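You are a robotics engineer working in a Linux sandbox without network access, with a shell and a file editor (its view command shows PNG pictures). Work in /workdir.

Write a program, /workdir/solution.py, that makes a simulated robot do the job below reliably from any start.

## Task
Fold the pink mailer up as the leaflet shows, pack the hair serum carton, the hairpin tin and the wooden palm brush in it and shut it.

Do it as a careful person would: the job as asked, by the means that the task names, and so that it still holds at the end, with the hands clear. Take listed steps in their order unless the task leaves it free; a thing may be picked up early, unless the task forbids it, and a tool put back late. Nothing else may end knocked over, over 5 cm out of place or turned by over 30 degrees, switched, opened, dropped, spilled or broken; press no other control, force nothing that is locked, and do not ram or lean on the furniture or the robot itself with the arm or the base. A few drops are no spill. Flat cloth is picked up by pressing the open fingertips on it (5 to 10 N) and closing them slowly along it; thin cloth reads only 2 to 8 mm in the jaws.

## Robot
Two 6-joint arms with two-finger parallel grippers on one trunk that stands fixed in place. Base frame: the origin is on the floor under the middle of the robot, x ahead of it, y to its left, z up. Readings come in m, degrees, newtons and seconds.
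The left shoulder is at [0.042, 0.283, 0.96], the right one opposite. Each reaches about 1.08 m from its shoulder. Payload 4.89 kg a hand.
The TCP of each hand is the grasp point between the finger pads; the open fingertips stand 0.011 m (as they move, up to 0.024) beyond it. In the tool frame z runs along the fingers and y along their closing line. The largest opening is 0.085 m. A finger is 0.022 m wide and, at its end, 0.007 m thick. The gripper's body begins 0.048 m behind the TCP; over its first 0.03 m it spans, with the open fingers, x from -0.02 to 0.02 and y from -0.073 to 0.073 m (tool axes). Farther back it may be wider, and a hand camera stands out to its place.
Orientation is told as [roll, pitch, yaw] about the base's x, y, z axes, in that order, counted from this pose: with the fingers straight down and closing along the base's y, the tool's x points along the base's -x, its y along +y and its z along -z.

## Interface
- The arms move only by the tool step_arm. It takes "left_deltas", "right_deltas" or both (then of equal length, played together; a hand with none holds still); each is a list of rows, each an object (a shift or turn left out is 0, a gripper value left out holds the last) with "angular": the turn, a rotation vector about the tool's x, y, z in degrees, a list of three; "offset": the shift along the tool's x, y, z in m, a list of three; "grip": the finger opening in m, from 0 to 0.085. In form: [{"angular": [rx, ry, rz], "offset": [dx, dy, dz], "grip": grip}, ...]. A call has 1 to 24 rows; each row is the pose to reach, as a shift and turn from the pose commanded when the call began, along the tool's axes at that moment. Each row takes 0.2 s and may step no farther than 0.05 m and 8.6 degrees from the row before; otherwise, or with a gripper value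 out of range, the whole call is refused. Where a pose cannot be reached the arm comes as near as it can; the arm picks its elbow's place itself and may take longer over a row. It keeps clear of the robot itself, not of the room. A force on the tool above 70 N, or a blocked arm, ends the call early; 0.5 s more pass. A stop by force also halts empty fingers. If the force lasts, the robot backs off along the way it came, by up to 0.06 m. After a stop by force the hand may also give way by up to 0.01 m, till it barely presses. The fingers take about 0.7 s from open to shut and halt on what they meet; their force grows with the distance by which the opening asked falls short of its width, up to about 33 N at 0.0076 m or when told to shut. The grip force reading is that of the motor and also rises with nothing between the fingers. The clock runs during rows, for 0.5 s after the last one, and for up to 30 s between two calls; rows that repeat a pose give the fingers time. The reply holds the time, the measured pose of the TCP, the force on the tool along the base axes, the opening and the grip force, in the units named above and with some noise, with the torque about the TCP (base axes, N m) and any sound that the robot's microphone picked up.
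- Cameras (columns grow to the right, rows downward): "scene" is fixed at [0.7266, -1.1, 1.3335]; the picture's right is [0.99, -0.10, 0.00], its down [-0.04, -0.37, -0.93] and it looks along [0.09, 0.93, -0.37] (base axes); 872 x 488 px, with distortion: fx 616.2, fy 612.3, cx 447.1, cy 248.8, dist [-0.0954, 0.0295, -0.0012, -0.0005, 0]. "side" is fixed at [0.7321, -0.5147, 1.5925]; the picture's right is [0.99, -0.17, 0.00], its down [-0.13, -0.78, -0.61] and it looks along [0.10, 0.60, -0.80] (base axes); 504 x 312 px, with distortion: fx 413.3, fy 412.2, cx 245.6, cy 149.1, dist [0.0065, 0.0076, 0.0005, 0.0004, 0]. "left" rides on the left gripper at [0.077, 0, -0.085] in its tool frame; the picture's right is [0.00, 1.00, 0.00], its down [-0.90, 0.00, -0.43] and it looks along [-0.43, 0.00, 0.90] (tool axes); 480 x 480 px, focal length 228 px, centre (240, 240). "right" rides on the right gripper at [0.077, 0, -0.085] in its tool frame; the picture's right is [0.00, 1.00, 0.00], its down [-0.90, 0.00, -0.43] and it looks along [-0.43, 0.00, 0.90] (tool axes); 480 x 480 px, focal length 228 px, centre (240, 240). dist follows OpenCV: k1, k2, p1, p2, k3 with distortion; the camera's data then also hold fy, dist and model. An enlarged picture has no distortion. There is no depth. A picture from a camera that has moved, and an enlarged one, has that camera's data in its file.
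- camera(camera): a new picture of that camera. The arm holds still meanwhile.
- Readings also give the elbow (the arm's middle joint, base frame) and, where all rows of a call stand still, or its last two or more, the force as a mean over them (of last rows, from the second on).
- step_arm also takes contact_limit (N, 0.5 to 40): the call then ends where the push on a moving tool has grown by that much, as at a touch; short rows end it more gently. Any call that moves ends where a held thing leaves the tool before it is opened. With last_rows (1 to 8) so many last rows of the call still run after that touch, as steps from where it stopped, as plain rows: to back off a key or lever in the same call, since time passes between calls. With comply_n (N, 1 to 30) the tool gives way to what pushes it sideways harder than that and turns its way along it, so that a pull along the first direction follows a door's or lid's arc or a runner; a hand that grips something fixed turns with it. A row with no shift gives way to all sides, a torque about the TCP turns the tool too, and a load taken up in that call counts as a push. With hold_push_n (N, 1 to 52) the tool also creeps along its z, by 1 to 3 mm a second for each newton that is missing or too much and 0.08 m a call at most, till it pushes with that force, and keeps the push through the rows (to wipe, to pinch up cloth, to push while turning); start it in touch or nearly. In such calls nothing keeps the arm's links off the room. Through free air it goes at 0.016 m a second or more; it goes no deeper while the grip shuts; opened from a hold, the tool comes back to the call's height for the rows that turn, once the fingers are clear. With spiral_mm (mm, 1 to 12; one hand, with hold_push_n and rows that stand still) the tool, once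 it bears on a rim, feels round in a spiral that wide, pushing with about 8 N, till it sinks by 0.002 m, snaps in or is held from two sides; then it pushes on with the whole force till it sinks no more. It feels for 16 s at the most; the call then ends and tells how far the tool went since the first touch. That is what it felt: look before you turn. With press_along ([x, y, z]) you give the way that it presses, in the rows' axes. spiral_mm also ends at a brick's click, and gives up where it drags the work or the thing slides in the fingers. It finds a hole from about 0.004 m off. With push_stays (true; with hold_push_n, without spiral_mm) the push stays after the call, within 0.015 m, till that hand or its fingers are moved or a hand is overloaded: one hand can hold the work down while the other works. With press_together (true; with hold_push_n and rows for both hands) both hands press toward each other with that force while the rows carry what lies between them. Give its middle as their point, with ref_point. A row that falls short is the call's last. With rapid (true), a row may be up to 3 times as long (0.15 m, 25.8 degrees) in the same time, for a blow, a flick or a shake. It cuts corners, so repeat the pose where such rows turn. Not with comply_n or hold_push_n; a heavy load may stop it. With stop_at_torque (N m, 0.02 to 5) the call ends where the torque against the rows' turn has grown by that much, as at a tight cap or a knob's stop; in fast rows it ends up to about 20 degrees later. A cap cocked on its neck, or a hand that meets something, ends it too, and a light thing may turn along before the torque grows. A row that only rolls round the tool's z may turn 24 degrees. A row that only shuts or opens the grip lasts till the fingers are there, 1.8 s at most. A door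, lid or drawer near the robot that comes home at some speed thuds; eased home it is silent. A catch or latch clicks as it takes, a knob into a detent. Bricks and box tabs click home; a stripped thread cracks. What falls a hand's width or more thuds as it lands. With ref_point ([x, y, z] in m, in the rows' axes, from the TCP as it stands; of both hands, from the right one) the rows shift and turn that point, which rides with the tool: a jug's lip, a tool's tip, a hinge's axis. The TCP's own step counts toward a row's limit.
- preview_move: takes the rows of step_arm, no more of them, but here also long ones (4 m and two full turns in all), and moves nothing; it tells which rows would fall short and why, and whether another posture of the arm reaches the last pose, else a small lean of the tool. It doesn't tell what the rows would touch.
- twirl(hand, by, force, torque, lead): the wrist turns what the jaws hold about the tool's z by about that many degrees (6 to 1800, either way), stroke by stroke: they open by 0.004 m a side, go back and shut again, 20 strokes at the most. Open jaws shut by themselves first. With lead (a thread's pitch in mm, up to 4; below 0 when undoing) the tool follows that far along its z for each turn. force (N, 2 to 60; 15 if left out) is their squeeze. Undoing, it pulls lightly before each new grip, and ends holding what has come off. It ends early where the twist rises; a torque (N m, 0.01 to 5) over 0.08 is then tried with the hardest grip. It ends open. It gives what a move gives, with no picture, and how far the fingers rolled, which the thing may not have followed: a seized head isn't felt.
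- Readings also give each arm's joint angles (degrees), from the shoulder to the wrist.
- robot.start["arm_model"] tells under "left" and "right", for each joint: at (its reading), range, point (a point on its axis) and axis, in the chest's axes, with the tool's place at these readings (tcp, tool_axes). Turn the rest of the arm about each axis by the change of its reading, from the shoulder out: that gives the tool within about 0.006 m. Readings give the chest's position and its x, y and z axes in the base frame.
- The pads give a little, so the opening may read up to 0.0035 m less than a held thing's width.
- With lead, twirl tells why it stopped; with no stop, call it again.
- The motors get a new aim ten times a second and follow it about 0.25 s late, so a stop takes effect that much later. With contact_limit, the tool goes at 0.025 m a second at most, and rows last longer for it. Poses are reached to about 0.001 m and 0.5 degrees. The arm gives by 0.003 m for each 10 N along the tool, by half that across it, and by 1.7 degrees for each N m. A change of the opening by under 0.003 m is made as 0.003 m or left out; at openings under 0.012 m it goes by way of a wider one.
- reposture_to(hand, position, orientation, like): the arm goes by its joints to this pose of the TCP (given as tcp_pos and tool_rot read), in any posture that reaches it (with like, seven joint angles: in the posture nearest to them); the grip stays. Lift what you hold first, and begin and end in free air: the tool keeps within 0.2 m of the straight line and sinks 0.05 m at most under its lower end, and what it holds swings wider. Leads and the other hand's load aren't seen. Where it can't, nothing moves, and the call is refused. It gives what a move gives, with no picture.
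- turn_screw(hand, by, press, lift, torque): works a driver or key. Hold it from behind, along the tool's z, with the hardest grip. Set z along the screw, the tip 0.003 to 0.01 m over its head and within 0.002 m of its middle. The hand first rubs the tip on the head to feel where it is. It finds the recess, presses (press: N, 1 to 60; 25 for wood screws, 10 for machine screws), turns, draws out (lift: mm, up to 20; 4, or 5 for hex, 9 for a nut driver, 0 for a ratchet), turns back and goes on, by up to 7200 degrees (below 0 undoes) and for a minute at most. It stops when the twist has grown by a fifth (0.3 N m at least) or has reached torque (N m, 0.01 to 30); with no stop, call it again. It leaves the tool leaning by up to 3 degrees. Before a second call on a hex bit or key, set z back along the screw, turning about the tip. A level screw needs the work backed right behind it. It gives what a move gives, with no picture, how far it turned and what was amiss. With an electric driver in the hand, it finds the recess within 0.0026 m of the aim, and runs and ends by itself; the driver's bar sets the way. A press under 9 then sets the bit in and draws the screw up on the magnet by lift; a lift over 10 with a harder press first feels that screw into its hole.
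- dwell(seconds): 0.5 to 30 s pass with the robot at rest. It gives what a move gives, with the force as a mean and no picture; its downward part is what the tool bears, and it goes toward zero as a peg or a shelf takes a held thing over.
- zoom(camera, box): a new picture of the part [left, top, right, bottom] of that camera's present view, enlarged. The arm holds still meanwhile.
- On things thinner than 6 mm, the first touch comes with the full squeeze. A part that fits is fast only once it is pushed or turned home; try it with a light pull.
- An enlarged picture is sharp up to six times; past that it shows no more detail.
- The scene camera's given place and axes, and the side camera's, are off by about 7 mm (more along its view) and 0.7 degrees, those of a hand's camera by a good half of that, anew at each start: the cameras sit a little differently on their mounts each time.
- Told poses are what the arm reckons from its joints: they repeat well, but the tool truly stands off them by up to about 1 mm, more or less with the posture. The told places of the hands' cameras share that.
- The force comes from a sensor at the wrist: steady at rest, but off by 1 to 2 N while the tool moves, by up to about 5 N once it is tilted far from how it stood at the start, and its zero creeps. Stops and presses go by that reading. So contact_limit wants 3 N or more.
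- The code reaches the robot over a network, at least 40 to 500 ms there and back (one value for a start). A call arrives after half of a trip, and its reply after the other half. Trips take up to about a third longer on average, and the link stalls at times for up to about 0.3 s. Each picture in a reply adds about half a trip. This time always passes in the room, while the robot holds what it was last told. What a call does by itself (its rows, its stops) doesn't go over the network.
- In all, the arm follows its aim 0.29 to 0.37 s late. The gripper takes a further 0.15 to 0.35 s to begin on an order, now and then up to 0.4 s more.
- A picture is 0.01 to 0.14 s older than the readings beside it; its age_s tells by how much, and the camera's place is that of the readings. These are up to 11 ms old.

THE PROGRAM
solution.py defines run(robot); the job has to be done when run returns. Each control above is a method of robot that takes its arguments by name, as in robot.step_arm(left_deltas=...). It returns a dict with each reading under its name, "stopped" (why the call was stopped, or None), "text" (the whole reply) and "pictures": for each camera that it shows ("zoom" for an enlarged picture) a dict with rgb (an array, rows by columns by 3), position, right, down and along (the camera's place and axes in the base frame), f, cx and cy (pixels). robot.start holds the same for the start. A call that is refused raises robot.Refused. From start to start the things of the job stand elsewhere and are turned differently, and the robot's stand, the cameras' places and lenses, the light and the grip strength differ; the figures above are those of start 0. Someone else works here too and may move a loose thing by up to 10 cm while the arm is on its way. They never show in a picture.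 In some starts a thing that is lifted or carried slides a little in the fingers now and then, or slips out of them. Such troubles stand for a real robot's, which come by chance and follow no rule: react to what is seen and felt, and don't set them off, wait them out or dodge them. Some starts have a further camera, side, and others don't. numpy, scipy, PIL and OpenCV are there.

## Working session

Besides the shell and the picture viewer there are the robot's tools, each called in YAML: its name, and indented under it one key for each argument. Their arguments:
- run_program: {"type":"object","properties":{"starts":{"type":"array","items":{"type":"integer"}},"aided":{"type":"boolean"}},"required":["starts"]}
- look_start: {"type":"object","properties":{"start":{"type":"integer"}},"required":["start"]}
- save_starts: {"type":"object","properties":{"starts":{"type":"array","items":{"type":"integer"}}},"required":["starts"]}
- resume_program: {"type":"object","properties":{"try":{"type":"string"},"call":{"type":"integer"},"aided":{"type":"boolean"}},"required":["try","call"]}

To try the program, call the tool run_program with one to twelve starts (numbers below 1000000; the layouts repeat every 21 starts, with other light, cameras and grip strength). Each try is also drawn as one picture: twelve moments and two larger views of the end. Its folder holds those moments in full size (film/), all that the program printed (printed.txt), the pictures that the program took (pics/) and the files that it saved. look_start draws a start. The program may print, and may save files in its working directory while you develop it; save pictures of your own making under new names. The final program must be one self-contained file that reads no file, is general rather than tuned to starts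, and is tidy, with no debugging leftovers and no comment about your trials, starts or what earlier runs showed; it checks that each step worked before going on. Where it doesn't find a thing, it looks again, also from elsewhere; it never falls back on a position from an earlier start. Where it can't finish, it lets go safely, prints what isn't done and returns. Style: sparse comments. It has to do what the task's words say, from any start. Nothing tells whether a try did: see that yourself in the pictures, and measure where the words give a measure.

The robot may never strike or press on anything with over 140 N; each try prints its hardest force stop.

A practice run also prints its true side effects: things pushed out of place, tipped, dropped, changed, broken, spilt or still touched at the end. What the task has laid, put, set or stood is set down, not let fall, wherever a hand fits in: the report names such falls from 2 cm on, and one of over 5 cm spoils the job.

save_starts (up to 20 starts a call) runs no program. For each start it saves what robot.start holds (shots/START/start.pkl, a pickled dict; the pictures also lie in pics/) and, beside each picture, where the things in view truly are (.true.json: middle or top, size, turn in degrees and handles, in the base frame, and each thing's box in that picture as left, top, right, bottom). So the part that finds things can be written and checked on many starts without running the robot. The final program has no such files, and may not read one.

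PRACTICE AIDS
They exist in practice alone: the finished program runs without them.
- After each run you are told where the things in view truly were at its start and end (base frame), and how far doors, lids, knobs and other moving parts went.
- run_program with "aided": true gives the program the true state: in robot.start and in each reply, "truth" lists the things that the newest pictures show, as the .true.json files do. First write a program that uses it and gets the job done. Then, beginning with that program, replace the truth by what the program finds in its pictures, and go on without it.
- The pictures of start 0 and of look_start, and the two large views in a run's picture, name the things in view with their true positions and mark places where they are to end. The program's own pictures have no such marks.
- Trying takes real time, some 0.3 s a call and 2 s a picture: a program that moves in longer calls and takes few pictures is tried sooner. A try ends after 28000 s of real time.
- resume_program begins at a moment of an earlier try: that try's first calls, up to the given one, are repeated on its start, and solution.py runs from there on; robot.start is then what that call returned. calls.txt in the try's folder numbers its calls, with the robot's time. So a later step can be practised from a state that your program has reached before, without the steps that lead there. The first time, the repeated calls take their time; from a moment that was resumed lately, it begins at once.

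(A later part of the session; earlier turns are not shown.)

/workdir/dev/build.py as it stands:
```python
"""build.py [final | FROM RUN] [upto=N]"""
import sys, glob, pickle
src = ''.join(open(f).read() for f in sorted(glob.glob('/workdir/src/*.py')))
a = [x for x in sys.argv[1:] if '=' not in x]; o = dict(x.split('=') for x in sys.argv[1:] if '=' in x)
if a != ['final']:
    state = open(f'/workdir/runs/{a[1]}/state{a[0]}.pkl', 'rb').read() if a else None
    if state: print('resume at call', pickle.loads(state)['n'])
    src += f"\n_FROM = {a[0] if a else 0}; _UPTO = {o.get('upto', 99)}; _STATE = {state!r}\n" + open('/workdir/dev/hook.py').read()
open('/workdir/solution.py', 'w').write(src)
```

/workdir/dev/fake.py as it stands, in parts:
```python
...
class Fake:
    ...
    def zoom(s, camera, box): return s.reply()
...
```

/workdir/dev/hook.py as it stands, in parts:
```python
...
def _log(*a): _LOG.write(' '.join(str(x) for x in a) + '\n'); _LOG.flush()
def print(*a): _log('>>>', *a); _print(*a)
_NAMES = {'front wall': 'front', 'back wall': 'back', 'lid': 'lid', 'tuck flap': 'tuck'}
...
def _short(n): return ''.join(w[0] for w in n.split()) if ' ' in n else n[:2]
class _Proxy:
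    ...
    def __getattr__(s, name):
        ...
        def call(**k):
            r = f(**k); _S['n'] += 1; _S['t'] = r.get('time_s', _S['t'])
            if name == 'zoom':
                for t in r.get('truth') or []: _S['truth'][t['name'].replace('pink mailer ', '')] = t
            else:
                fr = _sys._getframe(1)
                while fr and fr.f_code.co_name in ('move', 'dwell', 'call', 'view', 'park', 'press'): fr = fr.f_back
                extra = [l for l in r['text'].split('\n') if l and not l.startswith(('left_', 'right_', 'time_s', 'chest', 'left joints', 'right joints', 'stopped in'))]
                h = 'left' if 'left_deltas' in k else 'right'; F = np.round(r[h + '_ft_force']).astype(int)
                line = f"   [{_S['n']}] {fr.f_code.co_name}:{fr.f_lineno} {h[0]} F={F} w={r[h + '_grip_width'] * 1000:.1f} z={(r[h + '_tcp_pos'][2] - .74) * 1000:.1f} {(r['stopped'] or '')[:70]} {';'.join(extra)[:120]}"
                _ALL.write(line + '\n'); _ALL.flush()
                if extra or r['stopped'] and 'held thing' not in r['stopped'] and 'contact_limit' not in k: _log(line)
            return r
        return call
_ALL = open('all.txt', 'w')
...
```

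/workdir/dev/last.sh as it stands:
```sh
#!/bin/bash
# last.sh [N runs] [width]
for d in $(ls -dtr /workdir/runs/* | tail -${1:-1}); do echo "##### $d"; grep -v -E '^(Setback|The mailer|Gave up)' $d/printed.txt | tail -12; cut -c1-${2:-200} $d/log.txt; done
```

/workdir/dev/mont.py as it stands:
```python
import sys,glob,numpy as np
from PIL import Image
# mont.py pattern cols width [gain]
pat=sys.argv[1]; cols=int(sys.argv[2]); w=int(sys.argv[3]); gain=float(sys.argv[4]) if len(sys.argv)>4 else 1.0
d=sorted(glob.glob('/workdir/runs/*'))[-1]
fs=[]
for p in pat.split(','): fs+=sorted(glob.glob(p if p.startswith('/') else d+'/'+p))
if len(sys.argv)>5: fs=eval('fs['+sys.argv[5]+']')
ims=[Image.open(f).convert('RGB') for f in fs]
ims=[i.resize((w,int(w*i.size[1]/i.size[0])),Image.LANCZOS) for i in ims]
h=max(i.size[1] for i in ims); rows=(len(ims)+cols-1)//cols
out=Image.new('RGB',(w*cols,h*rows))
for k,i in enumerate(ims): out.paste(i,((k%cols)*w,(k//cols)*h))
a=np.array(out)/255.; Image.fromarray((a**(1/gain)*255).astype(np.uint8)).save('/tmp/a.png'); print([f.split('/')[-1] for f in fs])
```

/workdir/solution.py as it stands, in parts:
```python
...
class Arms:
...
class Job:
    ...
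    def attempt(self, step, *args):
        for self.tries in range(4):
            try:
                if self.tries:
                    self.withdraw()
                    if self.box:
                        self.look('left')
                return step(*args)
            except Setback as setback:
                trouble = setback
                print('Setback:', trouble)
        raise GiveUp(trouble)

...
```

```bash
cd /workdir; for r in 033_start1 033_start5; do echo "## $r"; grep -E 'lift_edge|fold_side|feel' runs/$r/all.txt | cut -c1-90 | sed 's/   //' | head -${N:-62}; done
```

```text
## 033_start1
[25] feel:704 r F=[0 0 0] w=0.0 z=35.8  
[26] feel:705 r F=[-1 -1  4] w=0.0 z=26.6  
[28] lift_edge:688 r F=[0 0 0] w=0.0 z=24.5  
[29] lift_edge:690 r F=[-1  0  0] w=0.0 z=23.9  
[30] lift_edge:690 r F=[-3  0  1] w=0.0 z=24.8  
[31] lift_edge:690 r F=[-8  1  2] w=0.0 z=24.6  
[32] lift_edge:692 r F=[-12   1   2] w=0.0 z=24.7  
[33] lift_edge:692 r F=[-15   0   3] w=0.0 z=24.6  
[34] lift_edge:692 r F=[-18   0   3] w=0.0 z=24.6  
[35] lift_edge:694 r F=[ 0  0 -1] w=0.0 z=61.5  
[36] lift_edge:697 r F=[0 0 0] w=0.0 z=61.8  
[37] lift_edge:688 r F=[0 0 1] w=0.0 z=24.3  
[38] lift_edge:690 r F=[-1  0  0] w=0.0 z=24.1  
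[39] lift_edge:690 r F=[0 0 0] w=0.0 z=23.9  
[40] lift_edge:690 r F=[-1  0  0] w=0.0 z=23.8  
[41] lift_edge:690 r F=[-3 -1  0] w=0.0 z=24.4  
[42] lift_edge:692 r F=[-12   0   2] w=0.0 z=23.6  
[43] lift_edge:692 r F=[-17   2   1] w=0.0 z=23.6  
[44] lift_edge:692 r F=[-20   1   3] w=0.0 z=24.0  
[45] lift_edge:694 r F=[-4  1 -2] w=0.0 z=60.5  
[46] lift_edge:697 r F=[0 0 0] w=0.0 z=61.4  
[47] lift_edge:700 r F=[-4  1  2] w=0.0 z=76.6  
[142] fold_side:831 l F=[-2  0  8] w=2.9 z=52.0  
[143] fold_side:831 l F=[-5  0 15] w=2.9 z=51.3  
[144] fold_side:831 l F=[-8  0 19] w=2.9 z=48.9  
[145] fold_side:831 l F=[-8  1 18] w=2.9 z=45.8  
[146] fold_side:831 l F=[-8  0 18] w=2.9 z=43.8  
[147] fold_side:831 l F=[-8  1 18] w=2.9 z=41.8  
[148] fold_side:831 l F=[-8  1 19] w=2.9 z=40.0  
[149] fold_side:831 l F=[-9  1 21] w=2.9 z=39.0  
[154] fold_side:848 r F=[0 0 0] w=0.0 z=102.7  
[155] feel:704 r F=[0 0 0] w=0.0 z=30.4  
[156] feel:705 r F=[-2 -3  8] w=0.0 z=23.7  
[157] lift_edge:688 r F=[ 0 -3  4] w=0.0 z=23.8  
[158] lift_edge:690 r F=[-1 -7  4] w=0.0 z=24.0  
[159] lift_edge:692 r F=[ -2 -12   5] w=0.0 z=24.0  
[160] lift_edge:692 r F=[ -1 -15   5] w=0.0 z=24.1  
[161] lift_edge:694 r F=[ -1 -16   7] w=0.0 z=60.7  
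[162] lift_edge:697 r F=[ 0  0 -1] w=0.0 z=60.4  
[163] lift_edge:700 r F=[ 0 -2  0] w=0.0 z=70.8  
[164] fold_side:852 r F=[0 0 0] w=0.0 z=111.7  
[165] fold_side:852 r F=[-1  0 -1] w=0.0 z=105.5  
[166] fold_side:854 r F=[-1  1  1] w=0.0 z=106.9  
[167] fold_side:855 r F=[0 1 1] w=60.0 z=105.0  
[168] fold_side:857 l F=[-2  1  7] w=3.2 z=37.5  
[169] fold_side:859 r F=[0 1 1] w=35.9 z=55.7  
[170] fold_side:861 r F=[0 1 1] w=12.0 z=53.4  
[171] fold_side:862 r F=[ 0 -2  1] w=3.2 z=53.1  
[189] fold_side:831 l F=[-2  0  8] w=2.9 z=51.6  
[190] fold_side:831 l F=[-5  0 16] w=2.9 z=50.9  
[191] fold_side:831 l F=[-7  0 18] w=2.9 z=49.2  
[192] fold_side:831 l F=[-8  0 18] w=2.9 z=46.8  
[193] fold_side:831 l F=[-9  0 23] w=2.9 z=46.0  
[194] fold_side:831 l F=[-7 -2 25] w=2.9 z=45.9  
[199] fold_side:848 r F=[0 0 0] w=0.0 z=102.2  
[200] feel:704 r F=[0 0 0] w=0.0 z=29.9  
[201] feel:705 r F=[-2 -2 10] w=0.0 z=23.7  
[202] lift_edge:688 r F=[ 0 -3  4] w=0.0 z=23.9  
[203] lift_edge:690 r F=[ 0 -4  6] w=0.0 z=23.9  
[204] lift_edge:690 r F=[-1 -4  6] w=0.0 z=23.6  
[205] lift_edge:690 r F=[ 0 -5  6] w=0.0 z=23.8  
[206] lift_edge:690 r F=[ 0 -4  6] w=0.0 z=23.8  
## 033_start5
[25] feel:704 r F=[0 0 0] w=0.0 z=35.3  
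[26] feel:705 r F=[-1 -1  5] w=0.0 z=26.5  
[28] lift_edge:688 r F=[0 0 0] w=0.0 z=24.0  
[29] lift_edge:690 r F=[0 0 0] w=0.0 z=24.7  
[30] lift_edge:690 r F=[-4 -1  1] w=0.0 z=24.5  
[31] lift_edge:692 r F=[-10  -3   3] w=0.0 z=24.0  
[32] lift_edge:692 r F=[-12  -6   3] w=0.0 z=24.0  
[33] lift_edge:692 r F=[-16  -8   6] w=0.0 z=24.2  
[34] lift_edge:694 r F=[-11  -6   2] w=0.0 z=60.9  
[35] lift_edge:697 r F=[1 0 0] w=0.0 z=61.7  
[36] lift_edge:700 r F=[-3  0  1] w=0.0 z=76.6  
[131] fold_side:831 l F=[-2 -1  8] w=2.9 z=51.8  
[132] fold_side:831 l F=[-5 -1 15] w=2.9 z=51.2  
[133] fold_side:831 l F=[-9  0 18] w=2.9 z=49.5  
[134] fold_side:831 l F=[-9 -1 17] w=2.9 z=46.9  
[135] fold_side:831 l F=[-9 -1 18] w=2.9 z=44.2  
[136] fold_side:831 l F=[-8 -1 17] w=2.9 z=42.6  
[137] fold_side:831 l F=[-10  -1  20] w=2.9 z=41.3  
[138] fold_side:831 l F=[-8 -1 23] w=3.2 z=40.3  
[143] fold_side:848 r F=[1 0 0] w=0.0 z=102.5  
[144] feel:704 r F=[1 0 0] w=0.0 z=31.0  
[145] feel:705 r F=[-1 -1  7] w=0.0 z=23.9  
[146] lift_edge:688 r F=[ 2 -2  2] w=0.0 z=23.8  
[147] lift_edge:690 r F=[ 0 -6  3] w=0.0 z=24.0  
[148] lift_edge:692 r F=[  0 -11   3] w=0.0 z=23.8  
[149] lift_edge:692 r F=[  0 -15   5] w=0.0 z=24.0  
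[150] lift_edge:694 r F=[  0 -14   6] w=0.0 z=60.7  
[151] lift_edge:697 r F=[0 0 0] w=0.0 z=61.0  
[152] lift_edge:700 r F=[ 1 -2  0] w=0.0 z=71.2  
[153] fold_side:852 r F=[ 0 -1  2] w=0.0 z=113.0  
[154] fold_side:852 r F=[ 0 -1  1] w=0.0 z=106.2  
[155] fold_side:854 r F=[0 0 1] w=0.0 z=108.5  
[156] fold_side:855 r F=[0 0 1] w=60.2 z=105.9  
[157] fold_side:857 l F=[-2  0  6] w=3.2 z=38.5  
[158] fold_side:859 r F=[1 1 1] w=36.5 z=56.1  
[159] fold_side:861 r F=[0 4 1] w=15.7 z=54.2  
[160] fold_side:862 r F=[ 1 -3  0] w=9.9 z=54.2  
[161] fold_side:868 r F=[0 0 0] w=11.5 z=54.3  
[162] fold_side:868 r F=[0 0 1] w=12.2 z=40.6 stopped in row 8 (right hand): the held t
[163] fold_side:868 r F=[-1  1  3] w=12.2 z=40.6  
[164] fold_side:868 r F=[-2  2  7] w=11.5 z=40.3  
[165] fold_side:868 r F=[-1  1 16] w=11.5 z=39.0  
[166] fold_side:868 r F=[ 0  0 11] w=11.5 z=38.9  
[167] fold_side:868 r F=[ 1  1 11] w=9.3 z=38.7  
[168] fold_side:868 r F=[-2 -2 24] w=9.3 z=38.7  
[169] fold_side:868 r F=[-5 -5 40] w=9.3 z=38.4  
[170] fold_side:868 r F=[-7 -8 52] w=9.6 z=38.2  
[171] fold_side:868 r F=[-4 -6 47] w=12.5 z=37.1  
[172] fold_side:868 r F=[1 0 9] w=12.5 z=38.8  
[173] fold_side:868 r F=[ 0 -1  9] w=9.3 z=38.9  
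[174] fold_side:868 r F=[-5 -6 34] w=9.3 z=38.9  
[175] fold_side:868 r F=[-6 -9 54] w=9.6 z=38.6  
[176] fold_side:868 r F=[-4 -6 48] w=12.2 z=37.1  
[194] fold_side:831 l F=[-2 -1  8] w=2.9 z=55.3  
[195] fold_side:831 l F=[-5 -1 15] w=2.9 z=54.6  
[196] fold_side:831 l F=[-10  -1  21] w=2.9 z=53.7  
[197] fold_side:831 l F=[-10  -1  20] w=2.9 z=51.5  
[198] fold_side:831 l F=[-9 -1 19] w=2.9 z=48.9  
[199] fold_side:831 l F=[-9  0 24] w=2.9 z=48.5  
[200] fold_side:831 l F=[-10   0  28] w=2.9 z=48.4  
[205] fold_side:848 r F=[1 0 0] w=0.0 z=103.1  
[206] feel:704 r F=[0 0 0] w=0.0 z=31.3  
```

```bash
cd /workdir; grep -n "def side" -A75 dev/s1.py | head -120
```

```text
(no output)
```

```bash
cd /workdir; python3 - <<'EOF'
p='dev/hook.py'; s=open(p).read()
s=s.replace("""                _ALL.write(line + '\\n'); _ALL.flush()
""","""                if any(a <= fr.f_lineno <= b for a, b in _TRACE):
                    T = {}
                    for cam, box in _CAMS:
                        q = s._r.zoom(camera=cam, box=box); _S['n'] += 1
                        T.update({t['name'].replace('pink mailer ', ''): t for t in q.get('truth') or []})
                    line += ' | ' + ' '.join(f"{_short(_NAMES[n])}={t['now']:.1f}" for n, t in sorted(T.items()) if n in _NAMES and any(w in _NAMES[n] for w in _FILTER))
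                    if 'pink mailer' in T: line += f" m={np.round(np.array(T['pink mailer']['centre']) * 1000, 1)}"
                    _log(line)
                _ALL.write(line + '\\n'); _ALL.flush()
""")
open(p,'w').write(s)
p='dev/build.py'; s=open(p).read()
s=s.replace('''_STATE = {state!r}\\n" +''','''_STATE = {state!r}\\n_TRACE = {trace!r}; _CAMS = {o.get('cams', [('scene', [330, 170, 770, 416])])}; _FILTER = {o.get('filter', '').split(',')!r}\\n" +''')
s=s.replace("if a != ['final']:","""lines = src.split('\\n')
def ln(text): return next(i + 1 for i, l in enumerate(lines) if text in l)
trace = [tuple(ln(t) for t in part.split('..')) for part in o['trace'].split(';;')] if 'trace' in o else []
if a != ['final']:""").replace("x.split('=') for x","x.split('=', 1) for x")
open(p,'w').write(s)
EOF
ls dev; grep -n "inner" dev/s1.py | head -20; cat start0/pics/000_scene.json | head -30; python3 - <<'EOF'
import json,glob
print([ (f.split('/')[2]) for f in glob.glob('/workdir/shots/*/pics/*side.png')].__len__(), sorted(int(f.split('/')[3]) for f in glob.glob('/workdir/shots/*/pics/*side.png')))
EOF
```

```text
build.py
c1.py
chk.sh
dry.py
e1.py
e2.py
e3.py
e4.py
e5.py
e6.py
e7.py
e8.py
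fake.py
hook.py
kin.py
last.sh
lib.py
lk.py
m1.py
m2.py
mk.sh
mont.py
rect.py
s1.py
s2.py
scan.py
tv.py
vis.py
102:    def on_inner(t1, fold, R, r=0.047, u=u):
108:    b.move(**{h: [on_inner(0, 90, R1), on_inner(10, 95, R1)] + [on_inner(t, 90, R1) for t in range(20, 81, 10)] + [on_inner(90, 85, R1)]}, step=0.008, hold=1, tag='over')
110:    b.move(**{h: [on_inner(90, 85, DOWN, u=-0.005), on_inner(90, 85, R2, u=0.025)]}, step=0.01, tag='roll')
{"position": [0.7266, -1.1, 1.3335], "right": [0.995, -0.1, 0.0], "down": [-0.0369, -0.3666, -0.9296], "along": [0.093, 0.925, -0.3685], "f": 616.2, "cx": 447.1, "cy": 248.8, "fy": 612.3, "dist": [-0.0954, 0.0295, -0.0012, -0.0005, 0], "model": "radial", "age_s": 0.125}21 [0, 1, 2, 3, 4, 5, 6, 7, 8, 9, 10, 11, 12, 13, 14, 15, 16, 17, 18, 19, 20]
```

```bash
cd /workdir; sed -n 70,135p dev/s1.py | cut -c1-230; python3 dev/mont.py 'runs/033_start1/film/*.png' 4 400 2>&1 | tail -1; ls runs/033_start1/film
```

```text
    b.move(left=hold(-0.011, 20), step=0.003, hold=2, tag='press')
    p, R, _ = back_pose(F, 0)
    b.move(right=[(p + [-0.09, 0, 0.06], R), (p + [-0.08, 0, -0.02], R), (p + [0, 0, -0.02], R), (p, R)], step=0.03, tag='under')
    b.move(right=[back_pose(F, t) for t in range(5, 171, 5)], hold=2, tag='fold')
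    b.r = b.robot.dwell(seconds=8)
    b.move(right=[back_pose(F, t) for t in range(170, 69, -10)], tag='back')
    p, R, _ = back_pose(F, 70)
    b.move(right=[(p + [-0.1, -0.03, 0.0], R), (np.array([0.5, -0.15, 0.95]), DOWN)], tag='away')
    b.move(left=[hold(0.01, 20), hold(0.01, 5), hold(0.14, 5)], step=0.02, tag='up')
    return look(b, F, 'free')

def ear_pose(F, s, end, a, r=0.036, back=0.0):
    """end: -1 front, +1 back; a: the ear's fold."""
    inw = -end * X
    e = s * Y * cd(a) + inw * sd(a); n = -s * Y * sd(a) + inw * cd(a)
    R = rot(X, -55 * s) @ rot(Z, 90 * s + 25 * s * end * np.interp(a, [50, 100], [1, 0])) @ DOWN
    return press_pose(F, np.array([end * 0.0515, s * 0.095, 0.0185]) + r * e - 0.0015 * n - back * inw, n, R)

def ears(b, h, F):
    s = SIDE[h]; out = F.M[:, 1] * s
    for end in (-1, 1):
        p, R, _ = ear_pose(F, s, end, 0, 0.028, 0.045)
        b.move(**{h: [(p + 0.05 * out + [0, 0, 0.05], R, 0.0), (p + 0.05 * out + [0, 0, 0.005], R), (p, R)]}, tag='by ear')
        b.move(**{h: [ear_pose(F, s, end, 0, 0.032)] + [ear_pose(F, s, end, a) for a in range(10, 161, 10)]}, step=0.01, hold=6, tag='ear')
        p, R, _ = ear_pose(F, s, end, 90)
        b.move(**{h: [ear_pose(F, s, end, 120), (p, R), (p + 0.09 * out + [0, 0, 0.03], R)]}, step=0.02, tag='out')
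    return look(b, F, 'ears', 0.2)

def strip(b, h, F, ease):
    s = SIDE[h]; u = -0.022
    R1 = rot(X, 0.5 * s) @ rot(Z, -90 * s) @ DOWN
    b.move(**{h: [F.at((u, 0.26 * s, 0.12), DOWN), F.at((u, 0.26 * s, 0.1), R1)]}, tag='turn')
    def on_inner(t1, fold, R, r=0.047, u=u):
        f = t1 + fold
        apex = np.array([0.098 + 0.069 * cd(t1), 0.0015 + 0.069 * sd(t1)]) + 0.007 * np.array([cd(t1 + 10), sd(t1 + 10)])
        n = np.array([0, -s * sd(f), cd(f)])
        return press_pose(F, np.array([u, s * (apex[0] + r * cd(f)), apex[1] + r * sd(f)]) - 0.0015 * n, n, R)
    catch_edge(b, h, F, (u, 0.24 * s, 0), s * Y, R1, 0.0, 0.0695, force=8)
    b.move(**{h: [on_inner(0, 90, R1), on_inner(10, 95, R1)] + [on_inner(t, 90, R1) for t in range(20, 81, 10)] + [on_inner(90, 85, R1)]}, step=0.008, hold=1, tag='over')
    R2 = rot(Y, -32) @ DOWN; w = 0.06
    b.move(**{h: [on_inner(90, 85, DOWN, u=-0.005), on_inner(90, 85, R2, u=0.025)]}, step=0.01, tag='roll')
    jaw = lambda vB, z, w: F.at((0.03, s * (vB - w / 2), z), R2, w)
    b.move(**{h: [jaw(0.048 + k, 0.091, k) for k in (0.02, 0.04, 0.06)]}, hold=2, tag='spread')
    if ease: b.move(**{OTHER[h]: (b.pose(OTHER[h])[0] - [0, 0, 0.003], b.cmd[OTHER[h]][1])}, tag='ease!')
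    b.move(**{h: [jaw(0.108, 0.065, w), jaw(0.104, 0.062, 0.048), jaw(0.102, 0.06, 0.036), jaw(0.102, 0.06, 0.036), jaw(0.102, 0.038, 0.036)]}, step=0.004, hold=1, tag='down!')
    b.move(**{h: [jaw(0.1003, 0.035, k) for k in (0.03, 0.022, 0.015, 0.012)]}, step=0.003, hold=2, tag='fold!')
    if b.r[h + '_grip_width'] > 0.02: look(b, F, 'jam'); raise Abort('jam')
    b.heard = ''
    for z, w in ((0.017, 0.011), (0.01, 0.011), (0.014, 0.011), (0.014, 0), (0.005, 0), (-0.004, 0), (-0.011, 0), (-0.009, 0.012), (0.014, 0.012), (0.014, 0), (0, 0), (-0.012, 0), (-0.01, 0.012)):
        b.move(**{h: jaw(0.1003, z, 0.012)[:2] + (w,)}, step=0.002, hold=3)
        if 'click' in b.heard or FAKE: break
    print('  latch', z, w, b.force(h), b.heard)
    if 'click' not in b.heard and not FAKE: raise Abort('no click')
    b.move(**{h: (b.pose(h)[0] - [0, 0, 0.002], b.cmd[h][1], 0.0)}, hold=3, tag='ease')
    return look(b, F, 'side', 0.2)

def astride(F, h, z, w, u=0.012):
    return F.at((u, SIDE[h] * 0.095, z), rot(Y, -32) @ DOWN, 0.0)[:2] + (w,)

def clamp_ears(b, h, F):
    s = SIDE[h]
    b.move(**{h: [F.at((0, s * 0.2, 0.13), DOWN, 0.05), astride(F, h, 0.11, 0.05), astride(F, h, 0.032, 0.05)]}, tag='astride')
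    b.move(**{h: astride(F, h, 0.032, 0.0)}, hold=4, tag='clamp')

def square(b, h, F):
    b.move(**{h: astride(F, h, 0.01, 0.0)}, step=0.003, hold=2, tag='square!')
ValueError: max() iterable argument is empty
00_0s.png
01_27s.png
02_70s.png
03_92s.png
04_126s.png
05_158s.png
06_226s.png
07_281s.png
08_351s.png
09_433s.png
10_599s.png
11_689s.png
```

```bash
cd /workdir; cat >> dev/hook.py <<'EOF'
_move = Arms.move
def _split(self, hand, *poses, **k):
    if len(poses) > 1 and any(a <= _sys._getframe(1).f_lineno <= b for a, b in _TRACE):
        for p in poses: r = _move(self, hand, p, **{**k, 'hold': max(1, k.get('hold', 0) if p is poses[-1] else 1)})
        return r
    return _move(self, hand, *poses, **k)
Arms.move = _split
EOF
sed -i "s/('move', 'dwell', 'call', 'view', 'park', 'press')/('move', '_split', 'dwell', 'call', 'view', 'park', 'press')/" dev/hook.py
python3 dev/build.py 5 033_start1 upto=5 "trace=self.move(hand, inner(0, 90..self.move(hand, inner(90, 85, DOWN" filter=right,front,back "cams=[('scene',[330,150,730,374])]"; sed -i 's/for self.tries in range(4)/for self.tries in range(1)/' solution.py
```

```text
resume at call 133
```

resume_program:
  try: "033_start1"
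  call: 133
  aided: true

```text
start 1: the program ran to its end; ended at 395 s after 50 calls; force stops 0; side effects: none; picture: runs/034_start1/film.png
truly, at the start (base frame, m): pink mailer middle [0.749, 0.179, 0.741], turned -100.0 degrees; hair serum carton middle [0.823, -0.19, 0.757], turned -95.0 degrees; pink mailer inside top [0.753, 0.179, 0.743], turned -100.0 degrees; hairpin tin middle [0.738, -0.189, 0.756], turned -88.0 degrees; wooden palm brush middle [0.908, -0.192, 0.757], turned -85.0 degrees; pink mailer left front ear middle [0.686, 0.31, 0.741], turned to -0.0 degrees (shut 90.0, open 0.0); pink mailer left wall top middle [0.778, 0.348, 0.741], turned to -0.0 degrees (shut 90.0, open 0.0); pink mailer left inner wall middle [0.784, 0.384, 0.741], turned to -0.0 degrees (shut 90.0, open 0.0); pink mailer left outer wall middle [0.772, 0.31, 0.741], turned to -0.0 degrees (shut 90.0, open 0.0); pink mailer left back ear middle [0.852, 0.281, 0.741], turned to 0.0 degrees (shut 90.0, open 0.0); pink mailer front wall middle [0.665, 0.194, 0.741], turned to 0.0 degrees (shut 90.0, open 0.0); goods board middle [0.823, -0.19, 0.744], turned -91.0 degrees; pink mailer right inner wall middle [0.714, -0.025, 0.741], turned to -0.0 degrees (shut 90.0, open 0.0); pink mailer back wall middle [0.834, 0.165, 0.741], turned to -0.0 degrees (shut 90.0, open 0.0); pink mailer right wall top middle [0.72, 0.011, 0.741], turned to -0.0 degrees (shut 90.0, open 0.0); pink mailer left lid wing middle [0.935, 0.261, 0.741], turned to 0.0 degrees (shut 90.0, open 0.0)
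truly, at the end (base frame, m): pink mailer middle [0.704, 0.214, 0.741], turned -91.0 degrees; hair serum carton middle [0.823, -0.19, 0.757], turned -95.0 degrees; pink mailer inside top [0.708, 0.214, 0.743], turned -91.0 degrees; hairpin tin middle [0.738, -0.189, 0.756], turned -88.0 degrees; wooden palm brush middle [0.908, -0.192, 0.757], turned -85.0 degrees; pink mailer left front ear middle [0.677, 0.311, 0.775], turned to 85.7 degrees (shut 90.0, open 0.0); pink mailer left inner wall middle [0.708, 0.422, 0.742], turned to -0.0 degrees (shut 90.0, open 0.0); pink mailer left wall top middle [0.707, 0.385, 0.742], turned to -0.0 degrees (shut 90.0, open 0.0); pink mailer left lid wing middle [0.793, 0.325, 0.848], turned to 0.1 degrees (shut 90.0, open 0.0); pink mailer front wall middle [0.652, 0.215, 0.776], turned to 89.9 degrees (shut 90.0, open 0.0); pink mailer left outer wall middle [0.706, 0.347, 0.742], turned to 0.1 degrees (shut 90.0, open 0.0); pink mailer left back ear middle [0.737, 0.311, 0.776], turned to 83.7 degrees (shut 90.0, open 0.0); pink mailer lid middle [0.792, 0.213, 0.849], turned to -36.4 degrees (shut 90.0, open 0.0); pink mailer back wall middle [0.757, 0.213, 0.776], turned to 86.4 degrees (shut 90.0, open 0.0); pink mailer tuck flap middle [0.843, 0.211, 0.911], turned to -0.0 degrees (shut 90.0, open 0.0); pink mailer right front ear middle [0.673, 0.119, 0.775], turned to 88.8 degrees (shut 90.0, open 0.0)
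truly, parts that move: pink mailer left front ear turns from 90 (shut) to 0 (open) degrees: -0 at the start, -44.4 to 155.2 on the way, 85.7 at the end; pink mailer left wall top turns from 90 (shut) to 0 (open) degrees: -0 at the start, -0 to -0 on the way, -0 at the end; pink mailer left inner wall turns from 90 (shut) to 0 (open) degrees: -0 at the start, -0 to -0 on the way, -0 at the end; pink mailer left outer wall turns from 90 (shut) to 0 (open) degrees: -0 at the start, -0 to 0.7 on the way, 0.1 at the end; pink mailer left back ear turns from 90 (shut) to 0 (open) degrees: 0 at the start, -54.3 to 151.8 on the way, 83.7 at the end; pink mailer front wall turns from 90 (shut) to 0 (open) degrees: 0 at the start, 0 to 151.1 on the way, 89.9 at the end; pink mailer right inner wall turns from 90 (shut) to 0 (open) degrees: -0 at the start, -0 to 67 on the way, 40.8 at the end; pink mailer back wall turns from 90 (shut) to 0 (open) degrees: -0 at the start, -0 to 153.9 on the way, 86.4 at the end
Setback: the right side wall is not between the fingers
Gave up (the right side wall is not between the fingers). Not done: the right side, the left side, packing the carton, packing the tin, packing the brush, the left wing, the tuck, the right wing, shutting the lid
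```

```bash
cd /workdir; dev/last.sh 1 200; d=$(ls -dt runs/* | head -1); ls $d/pics | wc -l; cd $d; python3 ../../dev/mont.py 'pics/*zoom.png' 4 380 1.3 2>&1 | tail -1
```

```text
##### /workdir/runs/034_start1
== 5 fold_side right call 134 t=302
  [154] look r (0.705,0.211,-0) ag=0.86/2 d=(0.7,1.4,-0.2) fr=93/93 ba=91/92 li=-36/-36 lfe=90/90 lbe=91/90 rfe=91/89 rbe=85/83
   [165] fold_side:852 r F=[0 0 0] w=0.0 z=111.7   | ba=92.3 fr=92.7 lbe=92.0 lfe=92.1 rbe=83.4 rfe=88.8 rw=1.2 m=[705. 214. 741.]
   [167] fold_side:852 r F=[ 0  0 -1] w=0.0 z=105.9   | ba=92.3 fr=92.7 lbe=91.9 lfe=92.1 rbe=83.4 rfe=88.8 rw=1.2 m=[705. 214. 741.]
   [169] fold_side:854 r F=[0 1 1] w=0.0 z=107.3   | ba=92.5 fr=92.7 lbe=91.7 lfe=91.9 rbe=83.4 rfe=88.8 rw=1.2 m=[705. 213. 741.]
>>> Setback: the right side wall is not between the fingers
>>> Gave up (the right side wall is not between the fingers). Not done: the right side, the left side, packing the carton, packing the tin, packing the brush, the left wing, the tuck, the right wing, 
14
['167_zoom.png', '171_zoom.png', '187_zoom.png', '190_zoom.png', '203_zoom.png', '205_zoom.png', '207_zoom.png']
```

```bash
cd /workdir; tail -12 solution.py | cut -c1-200; grep -n "_TRACE =" solution.py | cut -c1-200; grep -n "inner(0, 90" solution.py
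```

```text
    if 'left_tcp_pos' not in robot.start: robot.start = robot.dwell(seconds=0.5)
    _init(self, robot)
Arms.__init__ = _ini
_run = run
def run(robot): _run(_Proxy(robot))
_move = Arms.move
def _split(self, hand, *poses, **k):
    if len(poses) > 1 and any(a <= _sys._getframe(1).f_lineno <= b for a, b in _TRACE):
        for p in poses: r = _move(self, hand, p, **{**k, 'hold': max(1, k.get('hold', 0) if p is poses[-1] else 1)})
        return r
    return _move(self, hand, *poses, **k)
Arms.move = _split
1091:_TRACE = [(852, 854)]; _CAMS = [('scene',[330,150,730,374])]; _FILTER = ['right', 'front', 'back']
852:        self.move(hand, inner(0, 90, upright), inner(10, 95, upright), *(inner(a, 90, upright) for a in range(20, 81, 10)),
```

View /tmp/a.png

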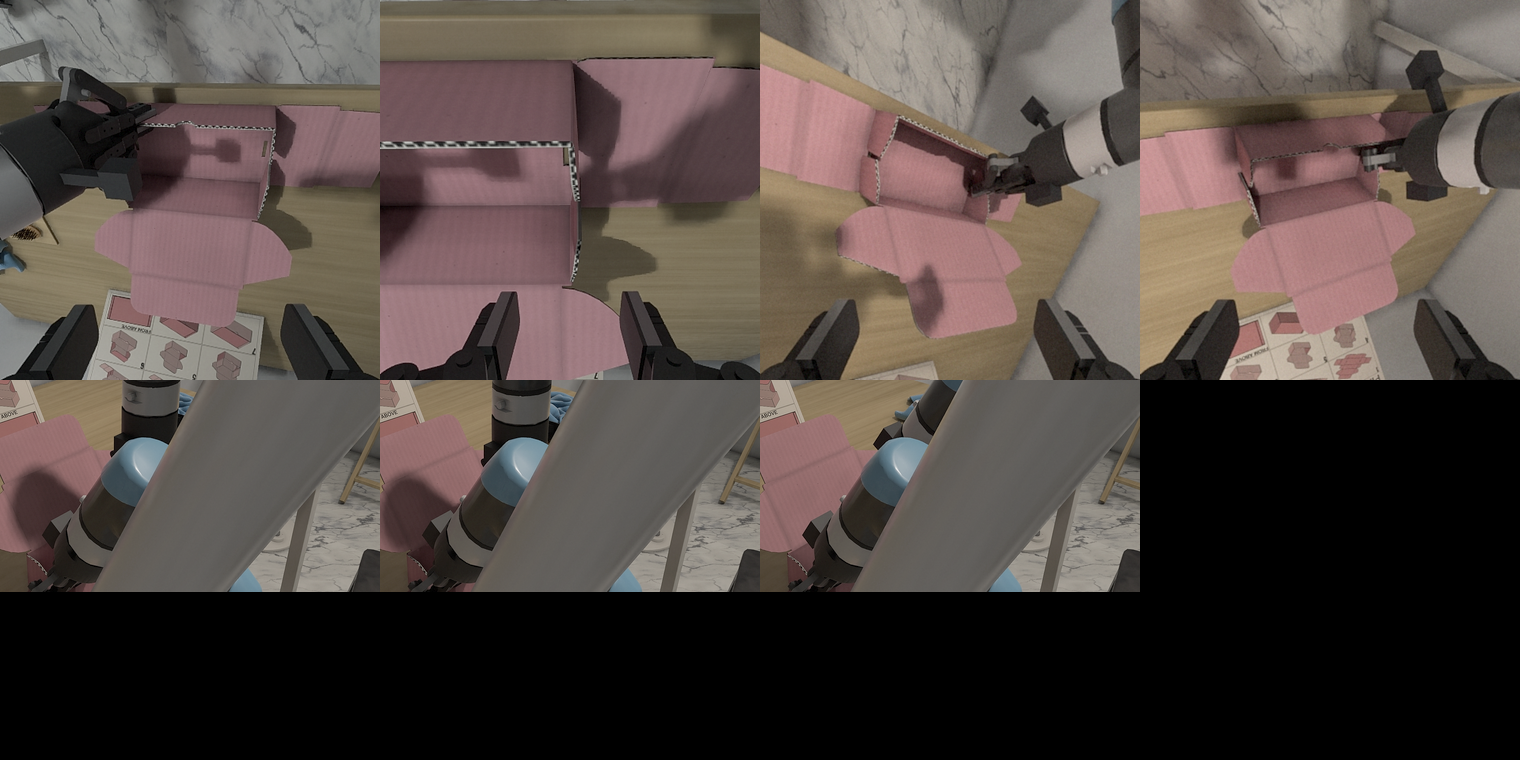

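```bash
cd /workdir; python3 - <<'EOF'
p='dev/hook.py'; s=open(p).read()
s=s.replace("    if len(poses) > 1 and any(a <= _sys._getframe(1).f_lineno <= b for a, b in _TRACE):","    no = _sys._getframe(1).f_lineno\n    if len(poses) > 1 and any(a <= no <= b for a, b in _TRACE):")
open(p,'w').write(s)
EOF
python3 dev/build.py 5 033_start1 upto=5 "trace=self.move(hand, clear, *(at(t, 0..self.move(hand, clear, *(at(t, 0;;self.move(hand, inner(0, 90..self.move(hand, inner(0, 90" "filter=right o,right t,right i" "cams=[('right',[0,0,480,480])]"; sed -i 's/for self.tries in range(4)/for self.tries in range(1)/' solution.py
```

```text
resume at call 133
```

resume_program:
  try: "033_start1"
  call: 133
  aided: true

```text
start 1: the program ran to its end; ended at 421 s after 96 calls; force stops 0; side effects: none; picture: runs/035_start1/film.png
truly, at the start (base frame, m): pink mailer middle [0.749, 0.179, 0.741], turned -100.0 degrees; hair serum carton middle [0.823, -0.19, 0.757], turned -95.0 degrees; pink mailer inside top [0.753, 0.179, 0.743], turned -100.0 degrees; hairpin tin middle [0.738, -0.189, 0.756], turned -88.0 degrees; wooden palm brush middle [0.908, -0.192, 0.757], turned -85.0 degrees; pink mailer left front ear middle [0.686, 0.31, 0.741], turned to -0.0 degrees (shut 90.0, open 0.0); pink mailer left wall top middle [0.778, 0.348, 0.741], turned to -0.0 degrees (shut 90.0, open 0.0); pink mailer left inner wall middle [0.784, 0.384, 0.741], turned to -0.0 degrees (shut 90.0, open 0.0); pink mailer left outer wall middle [0.772, 0.31, 0.741], turned to -0.0 degrees (shut 90.0, open 0.0); pink mailer left back ear middle [0.852, 0.281, 0.741], turned to 0.0 degrees (shut 90.0, open 0.0); pink mailer front wall middle [0.665, 0.194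, 0.741], turned to 0.0 degrees (shut 90.0, open 0.0); goods board middle [0.823, -0.19, 0.744], turned -91.0 degrees; pink mailer right inner wall middle [0.714, -0.025, 0.741], turned to -0.0 degrees (shut 90.0, open 0.0); pink mailer back wall middle [0.834, 0.165, 0.741], turned to -0.0 degrees (shut 90.0, open 0.0); pink mailer right wall top middle [0.72, 0.011, 0.741], turned to -0.0 degrees (shut 90.0, open 0.0); pink mailer left lid wing middle [0.935, 0.261, 0.741], turned to 0.0 degrees (shut 90.0, open 0.0)
truly, at the end (base frame, m): pink mailer middle [0.702, 0.215, 0.741], turned -91.0 degrees; hair serum carton middle [0.823, -0.19, 0.757], turned -95.0 degrees; pink mailer inside top [0.706, 0.215, 0.743], turned -91.0 degrees; hairpin tin middle [0.738, -0.189, 0.756], turned -88.0 degrees; wooden palm brush middle [0.908, -0.192, 0.757], turned -85.0 degrees; pink mailer left front ear middle [0.675, 0.312, 0.775], turned to 85.7 degrees (shut 90.0, open 0.0); pink mailer left inner wall middle [0.705, 0.423, 0.742], turned to -0.0 degrees (shut 90.0, open 0.0); pink mailer left wall top middle [0.705, 0.386, 0.742], turned to -0.0 degrees (shut 90.0, open 0.0); pink mailer left lid wing middle [0.791, 0.327, 0.848], turned to 0.1 degrees (shut 90.0, open 0.0); pink mailer front wall middle [0.651, 0.216, 0.776], turned to 89.9 degrees (shut 90.0, open 0.0); pink mailer left outer wall middle [0.704, 0.348, 0.742], turned to 0.1 degrees (shut 90.0, open 0.0); pink mailer left back ear middle [0.735, 0.312, 0.776], turned to 83.7 degrees (shut 90.0, open 0.0); pink mailer lid middle [0.79, 0.214, 0.849], turned to -36.4 degrees (shut 90.0, open 0.0); pink mailer back wall middle [0.756, 0.215, 0.776], turned to 86.4 degrees (shut 90.0, open 0.0);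 pink mailer tuck flap middle [0.842, 0.214, 0.911], turned to -0.0 degrees (shut 90.0, open 0.0); pink mailer right front ear middle [0.672, 0.12, 0.775], turned to 88.8 degrees (shut 90.0, open 0.0)
truly, parts that move: pink mailer left front ear turns from 90 (shut) to 0 (open) degrees: -0 at the start, -0 to 92.4 on the way, 85.7 at the end; pink mailer left wall top turns from 90 (shut) to 0 (open) degrees: -0 at the start, -0 to -0 on the way, -0 at the end; pink mailer left inner wall turns from 90 (shut) to 0 (open) degrees: -0 at the start, -0 to -0 on the way, -0 at the end; pink mailer left outer wall turns from 90 (shut) to 0 (open) degrees: -0 at the start, -0 to 0.1 on the way, 0.1 at the end; pink mailer left back ear turns from 90 (shut) to 0 (open) degrees: 0 at the start, 0 to 92.2 on the way, 83.7 at the end; pink mailer front wall turns from 90 (shut) to 0 (open) degrees: 0 at the start, 0 to 92.7 on the way, 89.9 at the end; pink mailer right inner wall turns from 90 (shut) to 0 (open) degrees: -0 at the start, -0 to 83.6 on the way, 44 at the end; pink mailer back wall turns from 90 (shut) to 0 (open) degrees: -0 at the start, -0 to 92.7 on the way, 86.4 at the end
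Setback: the right side wall is not between the fingers
Gave up (the right side wall is not between the fingers). Not done: the right side, the left side, packing the carton, packing the tin, packing the brush, the left wing, the tuck, the right wing, shutting the lid
```

```bash
cd /workdir; dev/last.sh 1 200; d=$(ls -dt runs/* | head -1); cd $d; python3 ../../dev/mont.py 'pics/*zoom.png' 6 250 1.3 12: 2>&1 | tail -1
```

```text
##### /workdir/runs/035_start1
== 5 fold_side right call 134 t=302
  [154] look r (0.705,0.212,-0) ag=0.87/2 d=(1.0,1.5,-0.1) fr=93/93 ba=92/92 li=-36/-36 lfe=90/90 lbe=92/90 rfe=91/89 rbe=86/83
   [164] lift_edge:700 r F=[0 0 0] w=0.0 z=34.1   | ri=4.6 ro=0.1 rt=-0.7 m=[705. 213. 741.]
   [166] lift_edge:700 r F=[ 0 -3  0] w=0.0 z=25.2   | ri=3.8 ro=0.1 rt=-1.0 m=[705. 213. 741.]
   [168] lift_edge:700 r F=[-1 -6  0] w=0.0 z=24.9   | ri=3.7 ro=0.1 rt=-1.1 m=[705. 213. 741.]
   [170] lift_edge:700 r F=[  0 -12   1] w=0.0 z=27.9   | ri=5.3 ro=-0.0 rt=-0.1 m=[705. 213. 741.]
   [172] lift_edge:700 r F=[  0 -15   1] w=0.0 z=33.7   | ri=8.5 ro=-0.0 rt=1.6 m=[705. 213. 741.]
   [174] lift_edge:700 r F=[ -1 -17   3] w=0.0 z=39.6   | ri=11.6 ro=-0.0 rt=3.5 m=[705. 214. 741.]
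   [176] lift_edge:700 r F=[ -2 -19   5] w=0.0 z=45.9   | ri=15.2 ro=-0.1 rt=5.3 m=[705. 215. 741.]
   [178] lift_edge:700 r F=[ -2 -22   8] w=0.0 z=51.5   | ri=19.0 ro=-0.1 rt=6.5 m=[705. 215. 741.]
   [180] lift_edge:700 r F=[ -3 -23  10] w=0.0 z=56.9   | ri=24.4 ro=-0.1 rt=6.5 m=[705. 215. 741.]
   [182] lift_edge:700 r F=[ 1 -4  4] w=0.0 z=62.2   | ri=35.9 ro=-0.0 rt=11.7 m=[705. 215. 741.]
   [184] lift_edge:700 r F=[ 0 -4  1] w=0.0 z=60.9   | ri=39.9 ro=-0.0 rt=13.0 m=[705. 215. 741.]
   [186] lift_edge:700 r F=[ 0 -3  1] w=0.0 z=63.5   | ri=46.0 ro=0.0 rt=13.1 m=[705. 215. 741.]
   [188] lift_edge:700 r F=[ 0 -2  1] w=0.0 z=66.7   | ri=50.5 ro=0.4 rt=13.1 m=[705. 215. 741.]
   [190] lift_edge:700 r F=[-1 -2  0] w=0.0 z=68.5   | ri=56.0 ro=0.6 rt=12.8 m=[705. 215. 741.]
   [192] lift_edge:700 r F=[ 1 -2  1] w=0.0 z=70.3   | ri=60.4 ro=1.3 rt=12.6 m=[705. 215. 741.]
   [194] lift_edge:700 r F=[ 0 -2  0] w=0.0 z=71.1   | ri=65.9 ro=1.8 rt=11.9 m=[705. 214. 741.]
   [196] fold_side:852 r F=[ 0 -2  0] w=0.0 z=71.6   | ri=74.0 ro=2.1 rt=11.8 m=[705. 214. 741.]
   [198] fold_side:852 r F=[ 0 -2 -1] w=0.0 z=86.4   | ri=78.1 ro=13.3 rt=11.9 m=[705. 214. 741.]
   [200] fold_side:852 r F=[ 0 -2  0] w=0.0 z=98.9   | ri=83.6 ro=14.1 rt=10.9 m=[705. 214. 741.]
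   [202] fold_side:852 r F=[0 0 0] w=0.0 z=108.3   | ri=44.2 ro=0.2 m=[705. 214. 741.]
   [204] fold_side:852 r F=[ 0 -1  0] w=0.0 z=115.8   | ri=44.2 m=[705. 214. 741.]
   [206] fold_side:852 r F=[ 0 -1 -1] w=0.0 z=118.9   |  m=[704. 213. 742.]
   [208] fold_side:852 r F=[ 0 -1  0] w=0.0 z=119.3   |  m=[703. 213. 741.]
   [210] fold_side:852 r F=[0 0 0] w=0.0 z=116.2   |  m=[703. 212. 741.]
   [212] fold_side:852 r F=[ 0 -1  0] w=0.0 z=109.8   |  m=[703. 212. 742.]
   [214] fold_side:852 r F=[ 0 -1  0] w=0.0 z=105.6   |  m=[703. 211. 741.]
>>> Setback: the right side wall is not between the fingers
>>> Gave up (the right side wall is not between the fingers). Not done: the right side, the left side, packing the carton, packing the tin, packing the brush, the left wing, the tuck, the right wing, 
['219_zoom.png', '221_zoom.png', '223_zoom.png', '225_zoom.png', '227_zoom.png', '229_zoom.png', '231_zoom.png', '233_zoom.png', '236_zoom.png', '238_zoom.png', '240_zoom.png', '242_zoom.png', '244_zoom.png', '246_zoom.png', '248_zoom.png', '250_zoom.png', '252_zoom.png', '254_zoom.png']
```

```bash
cd /workdir; python3 dev/build.py 5 033_start5 upto=5 "trace=self.move(hand, *(jaws(0.1003, 0.035, w)..self.move(hand, opened(jaws(0.1003, z" "filter=right o,right t,right i,front,back" "cams=[('right',[0,0,480,480]),('left',[0,0,480,480])]"; sed -i 's/for self.tries in range(4)/for self.tries in range(1)/' solution.py
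```

```text
resume at call 122
```

resume_program:
  try: "033_start5"
  call: 122
  aided: true

```text
start 5: the program ran to its end; ended at 457 s after 108 calls; force stops 0; side effects: none; picture: runs/036_start5/film.png
truly, at the start (base frame, m): pink mailer middle [0.743, 0.19, 0.741], turned -75.0 degrees; hair serum carton middle [0.782, -0.166, 0.757], turned -102.0 degrees; pink mailer inside top [0.747, 0.191, 0.743], turned -75.0 degrees; hairpin tin middle [0.698, -0.155, 0.756], turned -95.0 degrees; wooden palm brush middle [0.866, -0.177, 0.757], turned -92.0 degrees; pink mailer left front ear middle [0.63, 0.281, 0.741], turned to -0.0 degrees (shut 90.0, open 0.0); pink mailer front wall middle [0.66, 0.167, 0.741], turned to -0.0 degrees (shut 90.0, open 0.0); goods board middle [0.782, -0.166, 0.744], turned -98.0 degrees; pink mailer left outer wall middle [0.708, 0.318, 0.741], turned to -0.0 degrees (shut 90.0, open 0.0); pink mailer left wall top middle [0.698, 0.355, 0.741], turned to -0.0 degrees (shut 90.0, open 0.0); pink mailer right front ear middle [0.692, 0.054, 0.741], turned to -0.0 degrees (shut 90.0, open 0.0); pink mailer left inner wall middle [0.688, 0.391, 0.741], turned to -0.0 degrees (shut 90.0, open 0.0); pink mailer left back ear middle [0.793, 0.326, 0.741], turned to 0.0 degrees (shut 90.0, open 0.0); pink mailer back wall middle [0.826, 0.213, 0.741], turned to -0.0 degrees (shut 90.0, open 0.0); pink mailer right outer wall middle [0.778, 0.062, 0.741], turned to -0.0 degrees (shut 90.0, open 0.0); pink mailer right wall top middle [0.788, 0.025, 0.741], turned to -0.0 degrees (shut 90.0, open 0.0)
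truly, at the end (base frame, m): pink mailer middle [0.71, 0.216, 0.741], turned -88.0 degrees; hair serum carton middle [0.782, -0.166, 0.757], turned -102.0 degrees; pink mailer inside top [0.714, 0.217, 0.743], turned -88.0 degrees; hairpin tin middle [0.698, -0.155, 0.756], turned -95.0 degrees; wooden palm brush middle [0.866, -0.177, 0.757], turned -92.0 degrees; pink mailer left front ear middle [0.678, 0.311, 0.774], turned to 88.7 degrees (shut 90.0, open 0.0); pink mailer left inner wall middle [0.702, 0.424, 0.742], turned to 0.1 degrees (shut 90.0, open 0.0); pink mailer left wall top middle [0.703, 0.387, 0.742], turned to 0.2 degrees (shut 90.0, open 0.0); pink mailer left lid wing middle [0.795, 0.332, 0.848], turned to 0.1 degrees (shut 90.0, open 0.0); pink mailer left outer wall middle [0.705, 0.349, 0.742], turned to 0.4 degrees (shut 90.0, open 0.0); pink mailer left back ear middle [0.738, 0.315, 0.776], turned to 82.5 degrees (shut 90.0, open 0.0); pink mailer front wall middle [0.659, 0.214, 0.776], turned to 90.9 degrees (shut 90.0, open 0.0); pink mailer lid middle [0.799, 0.22, 0.848], turned to -35.6 degrees (shut 90.0, open 0.0); pink mailer back wall middle [0.764, 0.219, 0.776], turned to 85.3 degrees (shut 90.0, open 0.0); goods board middle [0.782, -0.166, 0.744], turned -98.0 degrees; pink mailer tuck flap middle [0.852, 0.222, 0.91], turned to -0.0 degrees (shut 90.0, open 0.0)
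truly, parts that move: pink mailer left front ear turns from 90 (shut) to 0 (open) degrees: -0 at the start, -49.4 to 159.9 on the way, 88.7 at the end; pink mailer front wall turns from 90 (shut) to 0 (open) degrees: -0 at the start, -0 to 152.5 on the way, 90.9 at the end; pink mailer left outer wall turns from 90 (shut) to 0 (open) degrees: -0 at the start, -0 to 0.4 on the way, 0.4 at the end; pink mailer left wall top turns from 90 (shut) to 0 (open) degrees: -0 at the start, -0.1 to 0.2 on the way, 0.2 at the end; pink mailer right front ear turns from 90 (shut) to 0 (open) degrees: -0 at the start, -49.4 to 158.2 on the way, 88.1 at the end; pink mailer left inner wall turns from 90 (shut) to 0 (open) degrees: -0 at the start, -0 to 0.1 on the way, 0.1 at the end; pink mailer left back ear turns from 90 (shut) to 0 (open) degrees: 0 at the start, -51.5 to 148.6 on the way, 82.5 at the end; pink mailer back wall turns from 90 (shut) to 0 (open) degrees: -0 at the start, -0 to 153.1 on the way, 85.3 at the end
Setback: the right tab did not click
Gave up (the right tab did not click). Not done: the right side, the left side, packing the carton, packing the tin, packing the brush, the left wing, the tuck, the right wing, shutting the lid
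```

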